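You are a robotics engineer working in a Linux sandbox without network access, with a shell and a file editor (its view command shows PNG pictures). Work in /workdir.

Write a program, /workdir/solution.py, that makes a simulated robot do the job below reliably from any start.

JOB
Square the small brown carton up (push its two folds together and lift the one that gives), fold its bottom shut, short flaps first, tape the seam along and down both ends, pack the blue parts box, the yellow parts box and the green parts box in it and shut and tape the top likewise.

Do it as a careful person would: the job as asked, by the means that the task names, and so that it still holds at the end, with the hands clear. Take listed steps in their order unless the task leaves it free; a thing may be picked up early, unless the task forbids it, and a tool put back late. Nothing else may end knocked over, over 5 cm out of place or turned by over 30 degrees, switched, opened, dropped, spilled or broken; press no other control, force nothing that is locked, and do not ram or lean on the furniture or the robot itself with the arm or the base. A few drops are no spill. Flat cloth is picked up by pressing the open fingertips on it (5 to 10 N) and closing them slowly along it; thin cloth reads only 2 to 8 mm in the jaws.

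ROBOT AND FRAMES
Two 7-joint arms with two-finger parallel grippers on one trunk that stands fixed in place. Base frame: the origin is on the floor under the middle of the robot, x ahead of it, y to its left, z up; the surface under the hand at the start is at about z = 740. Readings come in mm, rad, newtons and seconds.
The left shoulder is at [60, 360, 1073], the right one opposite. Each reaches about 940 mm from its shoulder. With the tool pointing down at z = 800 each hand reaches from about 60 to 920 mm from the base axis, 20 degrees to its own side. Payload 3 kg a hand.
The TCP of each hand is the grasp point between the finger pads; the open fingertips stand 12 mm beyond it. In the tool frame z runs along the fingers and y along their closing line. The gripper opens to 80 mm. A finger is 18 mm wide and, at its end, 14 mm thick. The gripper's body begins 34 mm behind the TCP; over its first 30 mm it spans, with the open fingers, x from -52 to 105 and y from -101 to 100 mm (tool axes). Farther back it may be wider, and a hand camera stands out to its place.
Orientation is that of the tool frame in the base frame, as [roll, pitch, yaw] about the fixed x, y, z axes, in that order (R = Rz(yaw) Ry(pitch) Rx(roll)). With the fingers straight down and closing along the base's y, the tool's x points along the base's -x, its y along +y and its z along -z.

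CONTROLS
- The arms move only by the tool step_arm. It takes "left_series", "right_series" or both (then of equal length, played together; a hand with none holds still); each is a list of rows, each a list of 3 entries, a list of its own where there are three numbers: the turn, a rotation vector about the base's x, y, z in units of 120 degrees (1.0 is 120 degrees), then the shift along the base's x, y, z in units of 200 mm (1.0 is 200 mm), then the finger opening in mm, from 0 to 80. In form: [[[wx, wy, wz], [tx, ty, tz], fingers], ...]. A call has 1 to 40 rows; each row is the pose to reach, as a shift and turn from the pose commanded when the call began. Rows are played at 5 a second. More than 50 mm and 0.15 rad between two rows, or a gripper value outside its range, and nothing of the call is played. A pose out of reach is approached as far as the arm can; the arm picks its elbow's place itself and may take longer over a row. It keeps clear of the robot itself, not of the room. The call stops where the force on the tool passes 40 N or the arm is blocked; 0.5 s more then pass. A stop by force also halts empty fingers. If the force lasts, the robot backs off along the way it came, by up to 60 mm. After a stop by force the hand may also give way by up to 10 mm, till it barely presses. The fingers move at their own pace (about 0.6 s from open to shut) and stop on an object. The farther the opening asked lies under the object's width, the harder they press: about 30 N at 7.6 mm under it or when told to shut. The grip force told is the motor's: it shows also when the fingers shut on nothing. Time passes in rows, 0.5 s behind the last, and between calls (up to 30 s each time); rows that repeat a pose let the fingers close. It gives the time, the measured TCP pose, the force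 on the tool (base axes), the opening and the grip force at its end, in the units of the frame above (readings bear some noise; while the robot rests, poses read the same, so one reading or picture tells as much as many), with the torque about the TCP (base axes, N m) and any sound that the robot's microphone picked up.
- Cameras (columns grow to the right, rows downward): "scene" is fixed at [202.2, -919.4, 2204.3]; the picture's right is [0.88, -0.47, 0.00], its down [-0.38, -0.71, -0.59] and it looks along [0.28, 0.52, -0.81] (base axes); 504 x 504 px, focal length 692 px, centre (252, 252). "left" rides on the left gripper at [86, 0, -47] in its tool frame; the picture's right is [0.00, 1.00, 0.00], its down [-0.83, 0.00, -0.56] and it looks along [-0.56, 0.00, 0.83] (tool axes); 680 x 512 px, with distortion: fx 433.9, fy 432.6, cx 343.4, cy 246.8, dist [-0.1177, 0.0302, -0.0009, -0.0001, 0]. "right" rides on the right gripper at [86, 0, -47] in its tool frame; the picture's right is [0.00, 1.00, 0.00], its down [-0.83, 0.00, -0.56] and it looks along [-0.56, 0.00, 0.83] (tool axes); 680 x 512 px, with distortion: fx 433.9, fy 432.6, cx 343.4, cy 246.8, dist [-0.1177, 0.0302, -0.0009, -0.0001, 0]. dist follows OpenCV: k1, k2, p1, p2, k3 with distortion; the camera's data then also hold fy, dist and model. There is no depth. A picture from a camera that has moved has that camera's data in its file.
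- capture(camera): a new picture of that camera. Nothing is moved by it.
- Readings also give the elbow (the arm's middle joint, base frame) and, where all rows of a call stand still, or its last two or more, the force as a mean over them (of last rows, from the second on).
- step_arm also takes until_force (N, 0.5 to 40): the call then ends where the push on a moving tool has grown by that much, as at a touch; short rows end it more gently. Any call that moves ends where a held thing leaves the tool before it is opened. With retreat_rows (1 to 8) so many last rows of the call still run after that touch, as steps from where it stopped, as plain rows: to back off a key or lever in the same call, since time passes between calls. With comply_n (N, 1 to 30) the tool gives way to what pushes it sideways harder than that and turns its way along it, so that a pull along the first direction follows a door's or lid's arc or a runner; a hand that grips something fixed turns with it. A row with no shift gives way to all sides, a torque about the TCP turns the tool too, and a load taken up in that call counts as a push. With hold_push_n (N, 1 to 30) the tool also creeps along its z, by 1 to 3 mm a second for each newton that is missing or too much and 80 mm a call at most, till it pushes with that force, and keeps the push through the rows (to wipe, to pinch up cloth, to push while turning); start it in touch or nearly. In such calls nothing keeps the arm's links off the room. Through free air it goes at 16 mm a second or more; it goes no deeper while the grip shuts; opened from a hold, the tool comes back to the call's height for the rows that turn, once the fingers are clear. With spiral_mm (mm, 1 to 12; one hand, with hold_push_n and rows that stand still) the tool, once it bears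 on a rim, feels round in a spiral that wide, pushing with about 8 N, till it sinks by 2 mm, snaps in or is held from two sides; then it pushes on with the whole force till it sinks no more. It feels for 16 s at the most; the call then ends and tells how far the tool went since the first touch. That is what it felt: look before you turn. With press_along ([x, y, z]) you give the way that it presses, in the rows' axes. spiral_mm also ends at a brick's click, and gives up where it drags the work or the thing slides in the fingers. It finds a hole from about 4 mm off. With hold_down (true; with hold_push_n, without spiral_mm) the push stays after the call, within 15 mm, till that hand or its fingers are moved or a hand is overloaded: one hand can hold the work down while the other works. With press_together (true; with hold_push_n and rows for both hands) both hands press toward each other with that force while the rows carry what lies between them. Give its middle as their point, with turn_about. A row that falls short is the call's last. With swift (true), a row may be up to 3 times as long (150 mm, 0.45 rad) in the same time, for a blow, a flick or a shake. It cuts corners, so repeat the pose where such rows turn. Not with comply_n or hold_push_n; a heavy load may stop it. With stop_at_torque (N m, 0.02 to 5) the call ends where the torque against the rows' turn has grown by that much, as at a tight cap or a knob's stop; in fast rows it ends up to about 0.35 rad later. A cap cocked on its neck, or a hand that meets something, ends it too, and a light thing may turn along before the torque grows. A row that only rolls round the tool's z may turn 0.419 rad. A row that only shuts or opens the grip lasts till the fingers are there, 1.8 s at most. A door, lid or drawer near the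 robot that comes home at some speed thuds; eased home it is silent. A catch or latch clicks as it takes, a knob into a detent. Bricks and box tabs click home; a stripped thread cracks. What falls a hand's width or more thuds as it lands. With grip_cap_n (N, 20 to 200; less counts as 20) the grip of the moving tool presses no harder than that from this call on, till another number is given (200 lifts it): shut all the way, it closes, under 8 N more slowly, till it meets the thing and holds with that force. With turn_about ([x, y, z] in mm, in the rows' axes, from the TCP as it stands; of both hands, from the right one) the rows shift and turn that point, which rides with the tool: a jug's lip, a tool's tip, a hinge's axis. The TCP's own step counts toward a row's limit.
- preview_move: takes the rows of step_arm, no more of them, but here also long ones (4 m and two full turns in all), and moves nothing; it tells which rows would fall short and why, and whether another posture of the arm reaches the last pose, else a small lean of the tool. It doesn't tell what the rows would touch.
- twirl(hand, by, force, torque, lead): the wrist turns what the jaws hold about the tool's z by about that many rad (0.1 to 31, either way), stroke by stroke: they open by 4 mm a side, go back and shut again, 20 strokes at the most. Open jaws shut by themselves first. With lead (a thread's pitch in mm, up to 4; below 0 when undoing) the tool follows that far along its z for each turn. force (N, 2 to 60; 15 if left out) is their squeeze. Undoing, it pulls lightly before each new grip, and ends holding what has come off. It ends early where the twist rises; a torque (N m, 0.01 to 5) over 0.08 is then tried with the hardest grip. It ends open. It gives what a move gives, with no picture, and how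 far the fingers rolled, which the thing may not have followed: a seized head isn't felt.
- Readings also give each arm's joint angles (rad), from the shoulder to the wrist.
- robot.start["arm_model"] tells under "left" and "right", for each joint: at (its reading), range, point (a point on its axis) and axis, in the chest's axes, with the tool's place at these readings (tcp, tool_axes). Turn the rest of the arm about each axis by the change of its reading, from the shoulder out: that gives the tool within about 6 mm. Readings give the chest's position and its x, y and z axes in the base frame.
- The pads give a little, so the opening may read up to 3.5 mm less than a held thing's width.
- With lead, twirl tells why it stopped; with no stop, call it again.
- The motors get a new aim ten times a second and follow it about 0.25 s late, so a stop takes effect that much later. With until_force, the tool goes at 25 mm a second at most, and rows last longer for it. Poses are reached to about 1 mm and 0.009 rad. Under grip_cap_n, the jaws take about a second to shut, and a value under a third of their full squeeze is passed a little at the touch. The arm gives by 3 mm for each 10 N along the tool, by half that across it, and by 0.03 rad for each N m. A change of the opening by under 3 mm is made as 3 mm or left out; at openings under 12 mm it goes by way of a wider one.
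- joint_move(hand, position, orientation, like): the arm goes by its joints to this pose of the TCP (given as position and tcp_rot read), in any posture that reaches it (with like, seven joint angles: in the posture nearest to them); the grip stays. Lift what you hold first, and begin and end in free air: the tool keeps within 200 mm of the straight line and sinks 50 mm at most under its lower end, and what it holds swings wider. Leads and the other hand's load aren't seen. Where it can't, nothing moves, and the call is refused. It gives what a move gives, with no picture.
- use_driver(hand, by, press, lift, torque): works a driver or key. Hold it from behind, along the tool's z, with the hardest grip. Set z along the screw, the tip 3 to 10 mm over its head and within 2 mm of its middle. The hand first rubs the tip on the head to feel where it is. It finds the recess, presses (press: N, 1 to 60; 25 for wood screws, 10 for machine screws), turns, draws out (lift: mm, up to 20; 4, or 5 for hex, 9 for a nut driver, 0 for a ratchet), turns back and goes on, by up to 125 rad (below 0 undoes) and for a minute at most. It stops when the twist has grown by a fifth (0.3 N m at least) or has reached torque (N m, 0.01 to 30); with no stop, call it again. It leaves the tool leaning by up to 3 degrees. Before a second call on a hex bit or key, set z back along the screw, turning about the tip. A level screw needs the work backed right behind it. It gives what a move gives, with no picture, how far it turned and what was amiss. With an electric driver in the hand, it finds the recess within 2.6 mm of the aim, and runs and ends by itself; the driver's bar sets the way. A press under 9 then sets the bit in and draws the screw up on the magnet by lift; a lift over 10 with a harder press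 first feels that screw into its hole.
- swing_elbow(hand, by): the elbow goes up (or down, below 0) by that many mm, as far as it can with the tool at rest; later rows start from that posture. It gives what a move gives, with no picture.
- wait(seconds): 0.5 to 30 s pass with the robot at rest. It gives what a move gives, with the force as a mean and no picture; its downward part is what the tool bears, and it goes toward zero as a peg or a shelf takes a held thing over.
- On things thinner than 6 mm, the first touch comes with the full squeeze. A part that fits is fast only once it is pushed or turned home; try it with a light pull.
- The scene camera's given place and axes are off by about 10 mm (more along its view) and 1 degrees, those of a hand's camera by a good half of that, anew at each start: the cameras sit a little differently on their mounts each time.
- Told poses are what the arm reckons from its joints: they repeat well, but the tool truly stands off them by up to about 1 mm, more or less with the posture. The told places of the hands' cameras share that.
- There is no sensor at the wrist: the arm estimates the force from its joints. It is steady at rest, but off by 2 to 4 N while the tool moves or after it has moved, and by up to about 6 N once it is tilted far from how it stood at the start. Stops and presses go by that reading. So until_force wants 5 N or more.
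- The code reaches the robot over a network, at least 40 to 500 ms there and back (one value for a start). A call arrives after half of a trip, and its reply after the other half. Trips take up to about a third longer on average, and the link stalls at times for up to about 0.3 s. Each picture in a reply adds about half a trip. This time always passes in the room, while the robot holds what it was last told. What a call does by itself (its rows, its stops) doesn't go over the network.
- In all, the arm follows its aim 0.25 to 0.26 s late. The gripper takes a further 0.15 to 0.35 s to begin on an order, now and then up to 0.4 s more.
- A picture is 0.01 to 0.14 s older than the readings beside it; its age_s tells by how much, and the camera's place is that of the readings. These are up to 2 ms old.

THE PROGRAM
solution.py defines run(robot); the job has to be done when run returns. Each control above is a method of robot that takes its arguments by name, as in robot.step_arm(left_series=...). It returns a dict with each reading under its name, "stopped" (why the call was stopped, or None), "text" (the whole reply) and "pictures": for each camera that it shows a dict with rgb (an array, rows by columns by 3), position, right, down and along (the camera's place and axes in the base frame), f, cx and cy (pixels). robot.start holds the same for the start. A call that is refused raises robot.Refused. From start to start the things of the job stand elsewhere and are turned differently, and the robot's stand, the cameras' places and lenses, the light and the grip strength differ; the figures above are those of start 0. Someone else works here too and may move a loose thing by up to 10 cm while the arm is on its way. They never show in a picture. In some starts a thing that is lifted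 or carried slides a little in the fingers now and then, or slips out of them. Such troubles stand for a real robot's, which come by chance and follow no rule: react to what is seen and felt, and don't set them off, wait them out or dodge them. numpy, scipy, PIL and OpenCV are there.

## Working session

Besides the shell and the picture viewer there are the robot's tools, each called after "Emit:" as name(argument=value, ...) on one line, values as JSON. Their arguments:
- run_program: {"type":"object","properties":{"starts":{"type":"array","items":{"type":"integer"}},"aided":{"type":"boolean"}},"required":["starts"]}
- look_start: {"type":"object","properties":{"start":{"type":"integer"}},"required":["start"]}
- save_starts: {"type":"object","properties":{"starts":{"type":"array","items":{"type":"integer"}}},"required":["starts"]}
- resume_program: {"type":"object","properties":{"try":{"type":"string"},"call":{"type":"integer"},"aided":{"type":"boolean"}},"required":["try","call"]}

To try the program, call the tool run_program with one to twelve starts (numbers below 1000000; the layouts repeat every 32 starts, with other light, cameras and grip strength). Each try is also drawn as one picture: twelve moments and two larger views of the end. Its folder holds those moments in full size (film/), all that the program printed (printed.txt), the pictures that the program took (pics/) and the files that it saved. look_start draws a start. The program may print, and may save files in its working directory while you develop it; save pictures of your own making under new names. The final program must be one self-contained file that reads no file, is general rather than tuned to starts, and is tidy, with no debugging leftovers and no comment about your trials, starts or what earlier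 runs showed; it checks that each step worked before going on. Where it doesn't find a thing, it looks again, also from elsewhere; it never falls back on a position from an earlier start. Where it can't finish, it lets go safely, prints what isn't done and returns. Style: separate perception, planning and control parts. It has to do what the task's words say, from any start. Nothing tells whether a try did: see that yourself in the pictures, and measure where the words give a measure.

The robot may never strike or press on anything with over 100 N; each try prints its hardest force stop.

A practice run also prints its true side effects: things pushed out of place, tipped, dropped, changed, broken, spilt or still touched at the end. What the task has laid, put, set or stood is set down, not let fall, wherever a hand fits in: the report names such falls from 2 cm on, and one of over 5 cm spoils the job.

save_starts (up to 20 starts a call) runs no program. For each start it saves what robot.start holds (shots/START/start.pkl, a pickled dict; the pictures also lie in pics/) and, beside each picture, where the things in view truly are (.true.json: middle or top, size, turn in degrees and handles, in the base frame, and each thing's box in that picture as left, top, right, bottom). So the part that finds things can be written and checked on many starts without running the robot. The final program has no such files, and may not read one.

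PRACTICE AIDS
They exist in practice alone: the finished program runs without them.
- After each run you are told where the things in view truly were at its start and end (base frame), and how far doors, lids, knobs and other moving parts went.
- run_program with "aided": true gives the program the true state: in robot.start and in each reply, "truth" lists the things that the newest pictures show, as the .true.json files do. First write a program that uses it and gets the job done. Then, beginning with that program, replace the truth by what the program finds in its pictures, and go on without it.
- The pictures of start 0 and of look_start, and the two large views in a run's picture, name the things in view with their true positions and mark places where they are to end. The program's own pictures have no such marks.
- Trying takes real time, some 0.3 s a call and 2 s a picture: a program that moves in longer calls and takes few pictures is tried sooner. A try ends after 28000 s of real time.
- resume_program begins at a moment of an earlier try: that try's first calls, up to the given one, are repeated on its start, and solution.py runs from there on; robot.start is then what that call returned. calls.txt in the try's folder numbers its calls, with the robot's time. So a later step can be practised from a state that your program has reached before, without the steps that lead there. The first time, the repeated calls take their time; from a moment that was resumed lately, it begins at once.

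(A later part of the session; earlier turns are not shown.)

```bash
cd /workdir; cat src/4_plan.py
```

```text
# ======================================================================================
# Planning
# ======================================================================================

STATION_XY, STATION_YAW = (670.0, -210.0), 80.0
PARKED = {'left': Pose((480, 380, 1080), spin=-20), 'right': Pose((450, -560, 1080))}
PARKED_JOINTS = {'left': (0.0, -0.39, -0.04, 2.46, -0.02, 1.08, -0.38), 'right': (-0.47, -0.34, 0.0, 2.41, 0.0, 1.07, -0.47)}


def station(rim):
    return Frame((*STATION_XY, rim), STATION_YAW)


def drawn_near(flat):
    """Where the flat carton has to lie, with its bottom flaps out over the table's edge."""
    return flat.moved((-max(flat.points((-WALL_HEIGHT / 2, LEFT_FOLD, 0))[0] - 590, 0) / cos(flat.yaw), 0, 0))


def squaring_pose(flat, angle):
    """The right hand's pose that keeps the right fold pressed in while the tube is open by `angle`."""
    inward = np.interp(angle, [2, 8, 12, 30, 41, 60, 90], [15, 15, 11, 11, 6, 5, 5])
    down = np.interp(angle, [2, 41, 90], [3.3, 4, 7])
    return flat.pose((10, -131 - SHORT_WALL * cos(angle) + inward, 18.9 + SHORT_WALL * sin(angle) - down), spin=90)


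def stop_pose(flat, angle):
    """The left hand's pose that backs the left fold, giving room to the rising wall."""
    room = max(0, np.interp(angle, [60, 90], [43, 48]) - 49 / np.tan(np.radians(angle)))
    return flat.pose((-10, LEFT_FOLD + 6 + room, np.interp(angle, [50, 60], [13.4, 15])), -90, 1.5, -90)


def prop_pose(lying, angle, clear=0.0):
    """The left hand's pose that folds the lying tube's left bottom flap in by `angle`."""
    hinge = vec(-WALL_HEIGHT / 2, HALF_LENGTH, 61)
    face = hinge + 60 * vec(-cos(angle), -sin(angle), 0) + clear * vec(-sin(angle), cos(angle), 0)
    return lying.pose(face + 14 * Y, 0, 86, -180, by=TIP)


def pinch_pose(centre, pitch, yaw, back=0.0):
    """The left hand's pose on the back bottom flap of a tube that is pitched from standing to lying."""
    grasp = vec(HALF_WIDTH, 50, WALL_HEIGHT / 2 + LONG_HINGE + FLAP - 23 + back)
    return Pose.leaning(centre + turn(yaw * Z) @ turn(-pitch * Y) @ grasp, yaw, pitch, yaw - 90)


def short_flap_pose(carton, end, angle, above=0.0):
    """The right hand's pose with its shut fingers on the edge of a short flap."""
    if angle <= 90:
        reach = FLAP + above - np.interp(angle, [15, 40, 60], [4, 1, 0])
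        along, up = reach * sin(angle), reach * cos(angle) + CARD / 2 * sin(angle)
    else:
        along, up = (FLAP - 14) * sin(angle) + 14, (FLAP - 14) * cos(angle) + CARD / 2
    return carton.pose((-25, end * (HALF_LENGTH - along), up), 0, 10, -180, by=TIP_FAR_SIDE)


def short_hold_pose(carton, up):
    """The right hand's pose with an open finger on each short flap, leaning clear of the left long flap."""
    return carton.pose((-11, 0, up + CARD / 2), 0, 28, -180, by=TIP_FAR_SIDE)


def long_flap_pose(carton, side, angle, above=0.0):
    """The left hand's pose with its shut fingers on the edge of a long flap, at the near end."""
    reach = FLAP + above - np.interp(angle, [15, 40, 60], [5, 2, 0])
    across = HALF_WIDTH - (reach - 4) * sin(angle)
    up = LONG_HINGE + reach * cos(angle) + CARD / 2 * sin(angle)
    return carton.pose((side * across, 95, up), -90, 70, -270, by=TIP_FAR_SIDE)


def long_hold_pose(carton, up):
    """The left hand's pose with an open finger on each long flap, at the near end."""
    return carton.pose((0, 88, up + LONG_HINGE + CARD / 2), -90, 70, -270, by=TIP_FAR_SIDE)


def side_hold_pose(carton, up):
    """The left hand's pose on the shut left flap, beside the way of the gun."""
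    return carton.pose((62, 30, up + LONG_HINGE + CARD / 2), -180, 55, -180, by=TIP_CAMERA_SIDE)


# The roller's way: its middle along the seam and up, and the slope of the gun's handle. It leads
# up the far wall, along the seam and down the near wall, and swings wide of the two corners.
# On the walls it goes ever deeper, which keeps the push up as the handle turns in the jaws.
TAPE_START = (-158, -62, 86)
UP_FAR_WALL = [(-128, -62, 86), (-121, -34, 86), (-116, -6, 86)]
OVER_FAR_CORNER = [(-134, -1, 87), (-134, 14, 89), (-126, 22, 90), (-114, 22, 90), (-114, 15, 90)]
SEAM_MIDDLE, SEAM_END = (0, 15, 90), (121, 15, 90)
OVER_NEAR_CORNER = [(131, 21, 88), (144, 19, 80), (146, 10, 45), (144, -2, 30)]
DOWN_NEAR_WALL = [(130, -4, 22), (127, -30, 22), (124, -54, 22)]
TEAR_OFF = [(160, -56, 45), (215, -40, 72)]


def gun_way(carton, marks):
    """The right hand's poses that take the gun's roller through these marks."""
    spots = [vec(*marks[0])]
    for a, b in zip(np.array(marks, float), np.array(marks[1:], float)):
        count = int(np.ceil(max(np.linalg.norm(b[:2] - a[:2]) / (4 if max(a[1], b[1]) < 10 else 7), abs(b[2] - a[2]) / 4)))
        spots += list(np.linspace(a, b, count + 1)[1:])
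    return [carton.pose((0, along, up), 0, 90, -90 - slope, by=ROLLER) for along, up, slope in spots]


CLAMP_DEPTH, CLAMP_LEAN, CLAMP_SQUEEZE = 75.0, 78.0, 9.0


def clamp_poses(centre, yaw, rolled, clear, lean):
    """Both hands' poses on the long walls of a carton that has been rolled over by `rolled`.

    Leaning hands bear on the upper edges of their fingertips.
    """
    frame, wall = Frame(centre, yaw), HALF_WIDTH + CARD / 2 + clear
    by, up = (TIP, 0) if lean == 90 else (TIP_CAMERA_SIDE if rolled > 90 else TIP_FAR_SIDE, 9)
    return {'left': frame.pose((wall, 0, up), -180, lean, -180 + rolled, by=by),
            'right': frame.pose((-wall, 0, up), 0, lean, -rolled, by=by)}


def together(steps):
    return {hand: [step[hand] for step in steps] for hand in HANDS}


GRASP_DEPTH, GRASP_OFFSET = 7.0, 7.0
HAND_MIDDLE = 26.5


def grasp_pose(box, spin, above=0.0):
    return Pose(box.p + (box.size[2] - GRASP_DEPTH + above) * Z - GRASP_OFFSET * vec(-cos(spin), -sin(spin), 0), spin=spin)


# How far along the seam, and with what roll, the hand gets to either end of the carton that it
# nearly fills. Rolled toward the far end, the forearm would soon meet the near flap.
PACKING = {1: (26.0, 14.0), -1: (-18.0, -3.0), 0: (0.0, 2.0)}


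def packing_pose(carton, height, along, roll):
    """The right hand's pose in the open carton; `height` is over the table."""
    return carton.pose((HAND_MIDDLE, along, TABLE + height - carton.p[2]), 90, roll, 0)


def drag_pose(hand, box, point, above):
    """A pose with the shut fingers on top of a box that is taken to `point`, leaning as far as it takes to reach the box."""
    out = (box.p - SHOULDERS[hand])[:2]
    lean, nearer = np.interp(np.hypot(*out), [740, 880], [8, 42]), np.clip(np.hypot(*out) - 876, 0, 19)
    frame = Frame(point + (box.size[2] + above) * Z, heading(out))
    return frame.pose((-nearer, 0, 0), 0, lean, -180 if hand == 'left' else 180, by=TIP_FAR_SIDE)


SHOULDERS = {'left': vec(60, 360, 0), 'right': vec(60, -360, 0)}
MIDDLE_SPIN = {'left': -59.0, 'right': 59.0}
UPRIGHT_REACH, LEANING_REACH = 778.0, 912.0
HAND_OUTLINE = np.array([(x, side * y, 0) for x, y in ((-105, 30), (-70, 30), (-29, 102), (29, 102), (52, 45), (0, 60))
                         for side in (1, -1)], float) + GRASP_OFFSET * X
FINGER_MARKS = np.array([(x, side * y, 0) for x in (-16, 0, 16) for y in (35, 46) for side in (1, -1)], float)


class Room:
    """How far places on the table are from a set of outlines."""

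    def __init__(self, outlines, taken=None):
        free = np.ones(MAP_SHAPE, np.uint8) if taken is None else (~taken).astype(np.uint8)
        for outline in outlines:
            cv2.fillConvexPoly(free, map_cells(outline)[:, ::-1].astype(np.int32), 0)
        self.distance = MAP_CELL * np.minimum(cv2.distanceTransform(free, cv2.DIST_L2, 3), 100)

    def around(self, places, yaws, shape):
        """The room left round the points of a shape that is put at each place with each yaw."""
        c, s = cos(yaws)[..., None], sin(yaws)[..., None]
        turned = np.stack([c * shape[:, 0] - s * shape[:, 1], s * shape[:, 0] + c * shape[:, 1]], -1)
        cells = np.clip(map_cells(places[..., None, :2] + turned), 0, np.subtract(MAP_SHAPE, 1))
        return self.distance[cells[..., 0], cells[..., 1]].min(-1)


class BoxPlanner:
    """Finds the fewest drags and lifts that get the parts boxes to where the hands can take them.

    `lying` and `standing` are the outlines of what is low and what is tall on the table now,
    `needed` those of the room that later steps need, and `later` that of the carton to be packed.
    """

    def __init__(self, clutter, lying, standing, needed, later):
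        behind, brink = rectangle((905, 1200), 900), rectangle((0, 552), 900)
        self.clutter, self.fixed = clutter, [*lying, *standing, brink]
        self.tall, self.tall_later = Room([*standing, behind]), Room([later, behind])
        self.needed, self.known = Room(needed), {}
        self.places = np.array([(x, y, TABLE) for x in range(584, 880, 12) for y in range(-150, 340, 12)], float)

    def spins(self, hand, places, yaws, tall):
        """The spin with which the hand can take a box from above; not a number where it cannot."""
        out = places - SHOULDERS[hand]
        middle = heading(out) + MIDDLE_SPIN[hand]
        first = middle + wrap(yaws - middle, 180)
        spins = np.full(np.shape(first), np.nan)
        for spin in (first - np.copysign(180, first - middle), first):
            fits = (abs(spin - middle) < 148) & (tall.around(places, spin, HAND_OUTLINE) > 10)
            spins = np.where(fits & (np.hypot(out[..., 0], out[..., 1]) < UPRIGHT_REACH), spin, spins)
        return spins

    def steps_left(self, places, yaws, size):
        """How many more moves a box at each place needs before the right hand can pack it."""
        can = lambda hand, tall: ~np.isnan(self.spins(hand, places, yaws, tall))
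        aside = self.needed.around(places, yaws, along_outline(rectangle(*size[:2] / 2), 5)) > 4
        return np.select([aside & can('right', self.tall_later), aside & can('left', self.tall_later),
                          can('left', self.tall) | can('right', self.tall)], [0, 1, 2], 3)

    def room(self, boxes, colour):
        return Room(self.fixed + [box.outline() for other, box in boxes.items() if other != colour], self.clutter)

    def fingers_fit(self, boxes, colour):
        box = boxes[colour]
        others = Room([other.outline() for name, other in boxes.items() if name != colour], self.clutter)
        return others.around(box.p, np.array(box.yaw), FINGER_MARKS) > 4

    def need(self, boxes, colour):
        box = boxes[colour]
        steps = int(self.steps_left(box.p, np.array(box.yaw), box.size))
        return steps if self.fingers_fit(boxes, colour) else max(steps, 2)

    def prospects(self, yaw, size):
        """For a box with this yaw at each of the places: the steps left, and the hands that can put it there."""
        key = round(yaw), size[1]
            yaws = np.full(len(self.places), yaw)
            shifted = [self.places + 8 * way for way in (X, -X, Y, -Y)]
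            self.known[key] = (np.max([self.steps_left(places, yaws, size) for places in shifted], 0),
                               {hand: ~np.isnan(self.spins(hand, self.places, yaws, self.tall)) for hand in HANDS})

    def some_move(self, boxes, colour, liking):
        """The best move of one box, as (cost, kind, hand, the box afterwards), given a liking for one direction."""
        box, room, places = boxes[colour], self.room(boxes, colour), self.places
        outline = along_outline(rectangle(*box.size[:2] / 2), 6)
        reach = lambda hand, p: np.linalg.norm((p - SHOULDERS[hand])[..., :2], axis=-1)
        takers = [hand for hand in HANDS if not np.isnan(self.spins(hand, box.p, np.array(box.yaw), self.tall))]
        if takers and self.fingers_fit(boxes, colour):
            options = [('lift', hand, yaw, self.prospects(yaw, box.size)[1][hand])
                       for hand in takers for yaw in np.arange(0.0, 180, 30)]
        else:
            way = box.p + np.linspace(0.1, 1, 8)[:, None, None] * (places - box.p)
            squeeze = min(9, room.around(box.p, np.array(box.yaw), outline) - 3)
            free = room.around(way, np.array(box.yaw), outline).min(0) > max(squeeze, 1)
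            options = [('drag', hand, box.yaw, free & (reach(hand, places) < max(reach(hand, box.p), UPRIGHT_REACH)))
                       for hand in HANDS if reach(hand, box.p) < LEANING_REACH]
        found = []
        for kind, hand, yaw, fits in options:
            gaps = room.around(places, np.array(yaw), outline)
            cost = np.where(fits & (gaps > 11), np.interp(gaps, [11, 25, 45], [1.9, 1.25, 1]), np.inf)
            cramped = room.around(places, np.array(yaw), FINGER_MARKS) < 8
            rank = cost + self.prospects(yaw, box.size)[0] + cramped + (places - box.p) @ liking
            best = rank.argmin()
            found.append((rank[best], (cost[best], kind, hand, Box(places[best], yaw, box.size))))
        rank, move = min(found, key=lambda entry: entry[0], default=(np.inf, None))
        return move if np.isfinite(rank) else None

    def plan(self, boxes, allowed):
        """Moves, as (colour, kind, hand, box), after which no box needs more steps than it is allowed."""
        dice, best, least = np.random.default_rng(0), None, 14.0
        for attempt in range(400):
            state, moves, spent = dict(boxes), [], 0.0
            for _ in range(12):
                needs = {colour: self.need(state, colour) for colour in state}
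                over = [colour for colour, most in allowed.items() if needs[colour] > most]
                if not over and spent + 0.4 * sum(needs.values()) < least:
                    best, least = moves, spent + 0.4 * sum(needs.values())
                if not over or spent + len(over) > least:
                    break
                colour = dice.choice(over if dice.random() < 0.65 else list(state))
                move = self.some_move(state, colour, np.append(dice.normal(0, 1 / 300, 2), 0))
                if move:
                    state[colour], spent = move[3], spent + move[0]
                    moves.append((colour, *move[1:]))
            if best is not None and attempt >= 20 * len(best):
                return best
        raise Trouble('there is no way to get the parts boxes within reach')


def clearing_planner(clutter, flat):
    """The planner for the time when the carton still lies flat."""
    near, carton = drawn_near(flat), station(TABLE)
    outline = rectangle(138, (RIGHT_FOLD, LEFT_FOLD))
    needed = [near.points(rectangle((-250, 25), (0, 190))), near.points(rectangle((0, 150), (0, 150))),
              carton.points(rectangle(HALF_WIDTH + 25, HALF_LENGTH + 35))]
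    return BoxPlanner(clutter, [flat.points(outline)], [], needed, carton.points(rectangle(HALF_WIDTH + 8, HALF_LENGTH + 8)))


def packing_planner(clutter, carton):
    outline = carton.points(rectangle(HALF_WIDTH + 4, HALF_LENGTH + 4))
    return BoxPlanner(clutter, [], [outline], [], outline)
```

```bash
cd /workdir; cat src/5_job.py
```

```text
# ======================================================================================
# The job
# ======================================================================================

class Job:
    def __init__(self, robot):
        self.arms = Arms(robot)
        self.eyes = Eyes(robot)
        self.carton = None
        self.gun = None

    def look(self, *hands, tag=''):
        return [self.eyes.picture(hand, tag) for hand in hands]

    def survey(self):
        stops = [(Pose((500, 110, 1080), spin=0), Pose((500, -260, 1080))),
                 (Pose((560, 40, 1030), spin=25), Pose((520, -520, 1080), spin=10)),
                 (Pose((520, 280, 1070), spin=-30), Pose((600, -340, 1040), spin=-50)),
                 (Pose((640, 240, 1060), spin=-85), Pose((650, -520, 1060), spin=75)),
                 (Pose.leaning((690, 170, 1040), -30, 15, -140), Pose.leaning((720, -420, 1040), 20, 15, 135)),
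                 (Pose.leaning((690, 90, 1050), 0, 34, -180), Pose.leaning((690, -300, 1050), 0, 34, 180))]
        views = []
        for left, right in stops:
            self.arms.move(left=left, right=right, rest=1)
            views += self.look('left', 'right', tag='survey')
        self.carton = self.eyes.flat(views, None)
        self.gun = self.eyes.gun(views, None)
        self.boxes = self.eyes.boxes(views, {})
        self.clutter = self.eyes.clutter(views)

    def draw_near(self):
        arms, flat = self.arms, self.carton
        pull = -flat.local(drawn_near(flat).p)[0]
        spot = lambda back, up: flat.pose((-back, -85, 13.3 + up), by=TIP)
        self.park(*HANDS)
        self.hover('right', spot(0, 250))
        self.carton = flat = self.eyes.flat(self.look('right', tag='flat'), flat)
        if pull > 15:
            arms.move(right=spot(0, 45))
            self.look('right', tag='flatclose')
            arms.move(right=spot(0, 12))
            arms.move(right=spot(0, -6), step=6, rest=1, touching=True)
            arms.move(right=[spot(pull + 2, -6)], step=10, rest=1, touching=True)
            arms.move(right=spot(pull, 250))
            self.carton = self.eyes.flat(self.look('right', tag='flat'), flat.moved((-pull, 0, 0)))

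    def square(self):
        arms, flat = self.arms, self.carton
        left, right = stop_pose(flat, 2) + 11 * flat.R[:, 1], squaring_pose(flat, 2) + -26 * flat.R[:, 1]
        arms.move(left=[12, left + 90 * Z], right=[30, right + 90 * Z])
        self.carton = flat = self.eyes.flat(self.look('left', 'right', tag='flat'), flat)
        left, right = stop_pose(flat, 2) + 11 * flat.R[:, 1], squaring_pose(flat, 2) + -26 * flat.R[:, 1]
        arms.move(left=left + 30 * Z, right=right + 30 * Z, step=20)
        self.look('left', 'right', tag='flatclose')
        arms.move(left=left + 8 * Z, right=right + 8 * Z, step=11)
        arms.move(left=left, right=right, step=2.5)
        arms.move(left=stop_pose(flat, 2), right=squaring_pose(flat, 2), step=4, rest=2, touching=True)
        self.note('pressed')
        for angles in ([3, 4, 5, 6.5, 8, 10, 12, 15], np.arange(18, 91, 3), [93, 95, 92, 89.5]):
            arms.move(left=[stop_pose(flat, a) for a in angles], right=[squaring_pose(flat, a) for a in angles], touching=True)
            self.note(f'square {angles[-1]}')

    def prop(self):
        arms, lying = self.arms, self.carton
        arms.move(left=[lying.pose((-20, 200, 130), spin=-90), 0, lying.pose((-130, 200, 200), 20, 50, -130), lying.pose((-230, 90, 190), 0, 86, -180)])
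        self.carton = lying = self.eyes.lying(self.look('left', tag='held'), lying)
        arms.move(left=[prop_pose(lying, 0, 15) + vec(-50, 0, 60), prop_pose(lying, 0, 15)])
        arms.move(left=[prop_pose(lying, a, -3) for a in range(0, 91, 6)], step=6, rest=2, touching=True)
        self.note('propped')
        arms.move(left=[prop_pose(lying, 60, 10), prop_pose(lying, 30, 25), lying.pose((-200, 80, 70), 0, 86, -180),
                        lying.pose((-230, 50, 190), 0, 88, -180)], step=20)
        corner = arms.aim['right']
        arms.move(right=[corner + 9 * Z, corner + vec(0, -15, 45)], step=5)
        arms.move(right=[80, Pose(lying.points((-60, -220, 330)), spin=lying.yaw + 55)])
        self.carton = self.eyes.lying(self.look('left', 'right', tag='lying'), lying)

    def stand_up(self):
        arms, lying = self.arms, self.carton
        centre, yaw = lying.points((0, 0, HALF_WIDTH + CARD / 2)), lying.yaw
        arms.move(left=[40, pinch_pose(centre, 90, yaw, 75)], right=PARKED['right'])
        self.look('left', tag='lying')
        arms.move(left=pinch_pose(centre, 90, yaw), step=15)
        arms.grip('left', 0)
        self.note('pinched')
        self.look('left', tag='pinched')
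        aloft, goal = vec(560, -190, 935), station(RIM_BOTTOM_UP).p - WALL_HEIGHT / 2 * Z
        way = [pinch_pose(centre + 70 * Z, 90, yaw), pinch_pose(aloft, 90, yaw)]
        way += [pinch_pose(aloft, 90 * (1 - t), yaw + (STATION_YAW - yaw) * t) for t in np.linspace(0, 1, 22)]
        arms.move(left=way + [pinch_pose(goal + 50 * Z, 0, STATION_YAW)], step=20)
        self.note('aloft')
        self.look('left', tag='aloft')
        arms.move(left=pinch_pose(goal + 28 * Z, 0, STATION_YAW), step=8)
        arms.move(left=pinch_pose(goal - 4 * Z, 0, STATION_YAW), step=3, touching=True, until_force=5)
        self.note(f"{arms.aim['left'].p}")
        self.note('set')
        arms.grip('left', 30)
        arms.move(left=[pinch_pose(goal, 0, STATION_YAW, 45), Pose((500, 50, 1120), spin=-20)])
        self.carton = station(RIM_BOTTOM_UP)

    def view_carton(self, tag):
        carton = self.carton
        self.arms.move(right=[self.arms.aim['right'] + max(carton.p[2] + 150 - self.arms.aim['right'].p[2], 0) * Z, carton.pose((-40, 0, 210), 0, 45, -180), carton.pose((-60, 0, 270), 0, 55, -180)])
        self.carton = self.eyes.standing(self.look('right', tag=tag), carton)
        return self.carton

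    def fold_short(self):
        arms = self.arms
        self.park(*HANDS)
        arms.move(left=[Pose((560, 230, 1130), spin=-20), self.carton.pose((280, 20, 210), -180, 70, 0)])
        for end in (-1, 1):
            carton = self.view_carton('open')
            self.look('left', tag='open')
            arms.move(right=[0, short_flap_pose(carton, end, 0, 70), short_flap_pose(carton, end, 0, 15)])
            arms.move(right=short_flap_pose(carton, end, 0), step=5, rest=1, touching=True)
            self.note('on edge')
            arms.move(right=[short_flap_pose(carton, end, a) for a in range(4, 121, 4)], rest=2, touching=True)
            self.note('bent')
            arms.move(right=arms.aim['right'] + 140 * Z, step=15)

    def fold_long(self):
        arms = self.arms
        carton = self.view_carton('shorts')
        self.look('left', tag='shorts')
        self.park('left')
        arms.move(right=[80, short_hold_pose(carton, 110)],
                  left=[0, Pose((490, 120, 1100), spin=-20), Pose.leaning((470, 0, 1100), 20, 45, -120), long_flap_pose(carton, 1, 0, 40) + 70 * carton.R[:, 1]])
        self.look('left', 'right', tag='shorts2')
        arms.move(right=short_hold_pose(carton, -2), step=10, rest=1, touching=True)
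        self.note('shorts held')
        arms.move(left=[long_flap_pose(carton, 1, 0, 40), long_flap_pose(carton, 1, 0, 15)])
        arms.move(left=long_flap_pose(carton, 1, 0), step=5, rest=1, touching=True)
        arms.move(left=[long_flap_pose(carton, 1, a) for a in range(3, 61, 3)], rest=1, touching=True)
        self.note('long 60')
        away = -carton.R[:, 0]
        arms.move(right=[short_hold_pose(carton, 20) + 8 * away, short_hold_pose(carton, 130) + 20 * away], step=12)
        arms.move(left=[long_flap_pose(carton, 1, a) for a in range(63, 91, 3)], rest=2, touching=True)
        self.note('long 90')
        pressed = arms.aim['left']
        arms.move(left=[pressed + (50 * Z - 15 * away), pressed + (110 * Z - 15 * away)], step=15)
        carton = self.view_carton('long1')
        self.look('left', tag='long1')
        arms.move(left=[long_flap_pose(carton, -1, 0, 30), long_flap_pose(carton, -1, 0, 15)])
        arms.move(left=long_flap_pose(carton, -1, 0), step=5, rest=1, touching=True)
        arms.move(left=[long_flap_pose(carton, -1, a) for a in range(3, 91, 3)], rest=2, touching=True)
        self.note('long 90')
        pressed = arms.aim['left']
        arms.move(left=[pressed + (40 * Z + 15 * away), pressed + (80 * Z + 15 * away), 80, long_hold_pose(carton, 90)], step=15)
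        self.carton = carton = self.eyes.standing(self.look('left', 'right', tag='long2'), carton)
        arms.move(left=long_hold_pose(carton, 75))
        arms.move(left=long_hold_pose(carton, -13), step=6, rest=2, touching=True)
        self.note('longs held')
        self.carton = self.eyes.standing(self.look('left', 'right', tag='shut'), carton)

    def take_gun(self):
        arms, gun = self.arms, self.gun
        arms.move(right=[Pose((600, -430, 1080), spin=-20), 60, gun.pose((0, 0, 170))])
        self.gun = gun = self.eyes.gun(self.look('right', tag='gun'), gun)
        arms.move(right=gun.pose((0, 0, 50)), step=25)
        self.look('right', tag='gunclose')
        arms.move(right=gun.pose((0, 0, 0)), step=25)
        arms.grip('right', 0)
        self.look('right', tag='gripped')
        arms.move(right=[gun.pose((0, 0, 80)), Pose((580, -500, 1000))], step=25)
        self.note('gun')

    def roll(self, *marks):
        arms = self.arms
        arms.sounds = ''
        arms.move(right=gun_way(self.carton, [self.mark, *marks]), rest=1, touching=True)
        self.mark = marks[-1]
        self.note(f'roll {self.mark} {arms.sounds}', self.carton)

    def tape(self):
        arms, carton = self.arms, self.carton
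        self.mark = TAPE_START
        start = gun_way(carton, [TAPE_START])[0]
        arms.move(right=[Pose.leaning((680, -420, 1120), 80, 60, -55), start + 130 * Z, start], step=25, swing=5, rest=1)
        self.note('start', carton)
        self.look('left', 'right', tag='tape')
        self.roll(UP_FAR_WALL[0])
        self.roll(*UP_FAR_WALL[1:])
        self.roll(*OVER_FAR_CORNER)
        self.roll(SEAM_MIDDLE)
        self.look('left', tag='tape')
        arms.move(left=long_hold_pose(carton, 30) + 30 * carton.R[:, 1], step=10)
        arms.move(left=[Pose.leaning(carton.points((170, 130, 110)), 0, 25, -150), side_hold_pose(carton, 70), side_hold_pose(carton, 15)])
        self.look('left', tag='tape')
        arms.move(left=side_hold_pose(carton, -12), step=5, rest=1, touching=True)
        self.roll(SEAM_END)
        self.roll(*OVER_NEAR_CORNER, DOWN_NEAR_WALL[0])
        self.roll(*DOWN_NEAR_WALL[1:])
        self.roll(*TEAR_OFF)
        arms.sounds = ''
        arms.move(right=[arms.aim['right'] + vec(0, -60, 130), Pose.leaning((520, -440, 1130), 80, 50, -70), Pose((580, -500, 1000))], step=30, swing=6)
        self.note('off ' + arms.sounds)
        arms.move(left=[side_hold_pose(carton, 20), side_hold_pose(carton, 120) + 60 * carton.R[:, 0]], step=15)

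    def put_gun(self):
        arms, gun = self.arms, self.gun
        arms.move(right=[gun.pose((0, 0, 80)), gun.pose((0, 0, 15))], step=30, swing=6)
        arms.move(right=gun.pose((0, 0, -1)), step=4, rest=1, touching=True)
        self.note('gun down')
        arms.grip('right', 60)
        arms.move(right=gun.pose((0, 0, 170)))
        self.gun = self.eyes.gun(self.look('right', tag='gun'), gun)

    def inspect(self):
        arms, carton = self.arms, self.carton
        self.park('left')
        arms.move(right=Pose((600, -430, 1100)))
        self.view_carton('top')
        up = (carton.p[2] - RIM_UPRIGHT) * Z
        arms.move(right=[Pose((640, -420, 1100), spin=20), Pose((780, -400, 1050), spin=120), Pose.leaning(vec(835, -380, 900) + up, 110, 15, 125)])
        self.look('right', tag='farwall')
        arms.move(right=[Pose((780, -400, 1050), spin=120), Pose((600, -400, 1100), spin=20), Pose((470, -220, 1080)), Pose.leaning(vec(470, -220, 890) + up, 0, 25, 0)])
        self.look('right', tag='nearwall')
        arms.move(right=[Pose((470, -220, 1080)), Pose((560, -430, 1080))])

    def turn_over(self):
        arms, carton = self.arms, self.carton
        centre = carton.p - CLAMP_DEPTH * Z
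        wide = clamp_poses(centre + 130 * Z, carton.yaw, 0, 70, CLAMP_LEAN)
        arms.move(left=[80, wide['left']], right=[0, Pose((620, -450, 1080)), wide['right']])
        self.carton = carton = self.eyes.standing(self.look('left', 'right', tag='taped'), carton)
        centre, yaw, goal = carton.p - CLAMP_DEPTH * Z, carton.yaw, station(RIM_UPRIGHT)
        arms.move(**together([clamp_poses(centre + up * Z, yaw, 0, clear, CLAMP_LEAN) for up, clear in ((60, 25), (0, 12))]), step=20)
        arms.move(**clamp_poses(centre, yaw, 0, -CLAMP_SQUEEZE, CLAMP_LEAN), step=4, rest=2, touching=True)
        self.note('clamped', carton)
        aloft, down = vec(*goal.p[:2], 940), goal.p + (CLAMP_DEPTH - WALL_HEIGHT) * Z
        steps = [clamp_poses(centre + t * (aloft - centre), yaw + t * (goal.yaw - yaw), 0, -CLAMP_SQUEEZE, np.interp(t, [0.2, 1], [CLAMP_LEAN, 90]))
                 for t in np.linspace(0, 1, 11)[1:]]
        arms.move(**together(steps), rest=1, touching=True)
        self.note('aloft', carton)
        for angles in (range(5, 91, 5), range(95, 181, 5)):
            arms.move(**together([clamp_poses(aloft, goal.yaw, rolled, -CLAMP_SQUEEZE, 90) for rolled in angles]), rest=1, touching=True)
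            self.note('rolled', carton)
            self.look('scene', tag='flip')
        steps = [clamp_poses(aloft + t * (down + 15 * Z - aloft), goal.yaw, 180, -CLAMP_SQUEEZE, np.interp(t, [0, 0.7], [90, CLAMP_LEAN]))
                 for t in np.linspace(0, 1, 13)[1:]]
        arms.move(**together(steps), rest=1, touching=True)
        self.note('low', carton)
        self.look('scene', tag='flip')
        arms.move(**clamp_poses(down - 1 * Z, goal.yaw, 180, -CLAMP_SQUEEZE, CLAMP_LEAN), step=3, rest=1, touching=True)
        self.note('down', carton)
        arms.move(**clamp_poses(down, goal.yaw, 180, 15, CLAMP_LEAN), step=4)
        arms.move(**together([clamp_poses(down + up * Z, goal.yaw, 180, clear, CLAMP_LEAN) for up, clear in ((50, 45), (210, 70))]))
        self.carton = self.eyes.standing(self.look('left', 'right', tag='upright'), goal)
        arms.move(left=PARKED['left'], right=Pose((600, -380, 1100), spin=-60))

    def see_boxes(self, *hands):
        self.boxes = self.eyes.boxes(self.look(*hands, tag='boxes'), self.boxes)

    def hover(self, hand, pose):
        """Bring a hand over its work by a high way, with the other one parked."""
        arms, other = self.arms, HANDS[1 - HANDS.index(hand)]
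        self.park(other)
        arms.move(**{hand: self.high_way(hand, pose)})

    def park(self, *hands):
        arms = self.arms
        away = [hand for hand in hands if np.linalg.norm(arms.aim[hand].p - PARKED[hand].p) > 10]
        if away:
            arms.move(**{hand: self.high_way(hand, PARKED[hand]) for hand in away})
        for hand in away:
            before = arms.joints(hand)
            arms.take_posture(hand, PARKED_JOINTS[hand])
            self.note(f'parked {hand} {before} {arms.joints(hand)} {arms.aim[hand].p}')

    def high_way(self, hand, pose):
        here = self.arms.aim[hand]
        return [here + max(self.headroom - here.p[2], 0) * Z, pose + max(self.headroom - pose.p[2], 0) * Z, pose]

    def pick(self, hand, colour, planner):
        arms, box = self.arms, self.boxes[colour]
        spin = float(planner.spins(hand, box.p, np.array(box.yaw), planner.tall))
        self.hover(hand, grasp_pose(box, spin, 130))
        self.see_boxes(hand)
        box = self.boxes[colour]
        spin += wrap(box.yaw - spin, 180)
        arms.move(**{hand: [box.size[1] + 14, grasp_pose(box, spin, 40)]})
        self.see_boxes(hand)
        if np.linalg.norm(self.boxes[colour].p - box.p) > 4:
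            raise Trouble('moved')
        arms.move(**{hand: grasp_pose(box, spin)}, step=12, rest=1)
        if abs(arms.grip(hand, 0) - box.size[1]) > 5:
            arms.grip(hand, box.size[1] + 14)
            raise Trouble('missed')
        self.note('picked')

    def lift_box(self, colour, hand, goal, planner):
        arms = self.arms
        self.pick(hand, colour, planner)
        spin = float(planner.spins(hand, goal.p, np.array(goal.yaw), planner.tall))
        start, end = arms.aim[hand], grasp_pose(goal, spin)
        between = [start.blend(end, share) for share in np.linspace(0, 1, 20)]
        cramped = min(planner.tall.around(pose.p, np.array(pose.spin), HAND_OUTLINE) for pose in between) < 3
        up = (self.headroom - start.p[2] if cramped else 60) * Z
        arms.move(**{hand: [start + up, end + up, end + 12 * Z]}, step=30)
        self.look(hand, tag='held')
        arms.move(**{hand: end + -0.5 * Z}, step=4, rest=1, touching=True)
        self.note('set')
        arms.grip(hand, goal.size[1] + 14)
        arms.move(**{hand: end + 130 * Z})
        self.boxes[colour] = goal
        self.see_boxes(hand)

    def drag_box(self, colour, hand, goal):
        arms, box = self.arms, self.boxes[colour]
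        arms.opening[hand] = 0.0
        self.hover(hand, drag_pose(hand, box, box.p, 110) + -40 * unit(vec(*(box.p - SHOULDERS[hand])[:2], 0)))
        self.see_boxes(hand)
        box = self.boxes[colour]
        arms.move(**{hand: drag_pose(hand, box, box.p, 12)}, step=30)
        self.see_boxes(hand)
        if np.linalg.norm(self.boxes[colour].p - box.p) > 8:
            raise Trouble('moved')
        arms.move(**{hand: drag_pose(hand, box, box.p, -3)}, step=4, rest=1, touching=True)
        self.note('on box')
        arms.move(**{hand: drag_pose(hand, box, goal.p + 3 * unit(goal.p - box.p), -3)}, step=9, rest=1, touching=True)
        self.note('dragged')
        arms.move(**{hand: drag_pose(hand, box, goal.p, 110)}, step=30)
        self.boxes[colour] = goal
        self.see_boxes(hand)
        self.note(f'goal {goal.p} {goal.yaw:.0f}')

    def arrange(self, planner, allowed):
        for _ in range(4):
            moves = planner.plan(self.boxes, allowed)
            if not moves:
                return
            self.note(str([(m[0], m[1], m[2], m[3].p[:2].round().tolist()) for m in moves]))
            try:
                for colour, kind, hand, goal in moves:
                    if kind == 'drag':
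                        self.drag_box(colour, hand, goal)
                    else:
                        self.lift_box(colour, hand, goal, planner)
            except Trouble as trouble:
                self.note(str(trouble))
                self.arms.move(**{hand: self.arms.aim[hand] + 150 * Z})
                self.see_boxes(hand)
        raise Trouble('the parts boxes do not stay where they are put')

    def clear_table(self):
        self.headroom = 900
        self.park(*HANDS)
        self.arrange(clearing_planner(self.clutter, self.carton), dict.fromkeys(COLOURS, 1))
        self.headroom = 1000

    def pack(self, colour, end):
        arms = self.arms
        planner = packing_planner(self.clutter, self.carton)
        self.arrange(planner, {colour: 0})
        self.pick('right', colour, planner)
        size, carton = self.boxes.pop(colour).size, self.carton
        along, roll = PACKING[end]
        rest = CARD + (size[2] - GRASP_DEPTH) * cos(roll) + size[1] / 2 * sin(abs(roll)) + 2.7 * (end < 0)
        arms.move(right=self.high_way('right', packing_pose(carton, 285, roll, roll)), step=30)
        arms.move(left=[Pose((560, 230, 1100), spin=-20), carton.pose((260, 20, 210), -180, 70, 0)])
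        self.carton = carton = self.eyes.standing(self.look('left', 'right', tag='pack'), carton)
        arms.move(right=packing_pose(carton, 245, roll, roll))
        touched = arms.move(right=[packing_pose(carton, 110, roll, roll), packing_pose(carton, rest + 14, along, roll)], step=5, rest=1, touching=True, until_force=10)
        self.note(f'inside {touched}', carton)
        touched = arms.move(right=packing_pose(carton, rest - 1, along, roll), step=3, rest=1, touching=True, until_force=8)
        self.note(f'laid {touched}', carton)
        arms.grip('right', size[1] + 16)
        self.look('right', tag='inside')
        arms.move(right=packing_pose(carton, rest + 36, along - 4 * end, roll), step=10, touching=True)
        if end:
            beside, low = PACKING[-end], 42
            arms.move(right=[0, packing_pose(carton, 78, *beside)], step=8, swing=4, rest=2, touching=True)
            arms.move(right=packing_pose(carton, 52, *beside), step=6, touching=True)
            self.note('beside', carton)
            way = [packing_pose(carton, 48, 4 * -end, 3), packing_pose(carton, low, 9 * end, 2)]
            way += [item for opening in range(10, 81, 10) for item in (opening, way[-1])]
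            arms.move(right=way, step=5, swing=3, rest=2, touching=True)
            self.note('pushed', carton)
            self.look('right', tag='inside')
        arms.move(right=[packing_pose(carton, 85, 0, 0), packing_pose(carton, 270, 0, 0)], step=20)
        self.carton = self.eyes.standing(self.look('left', 'right', tag='packed'), carton)

    def note(self, *a):
        pass
```

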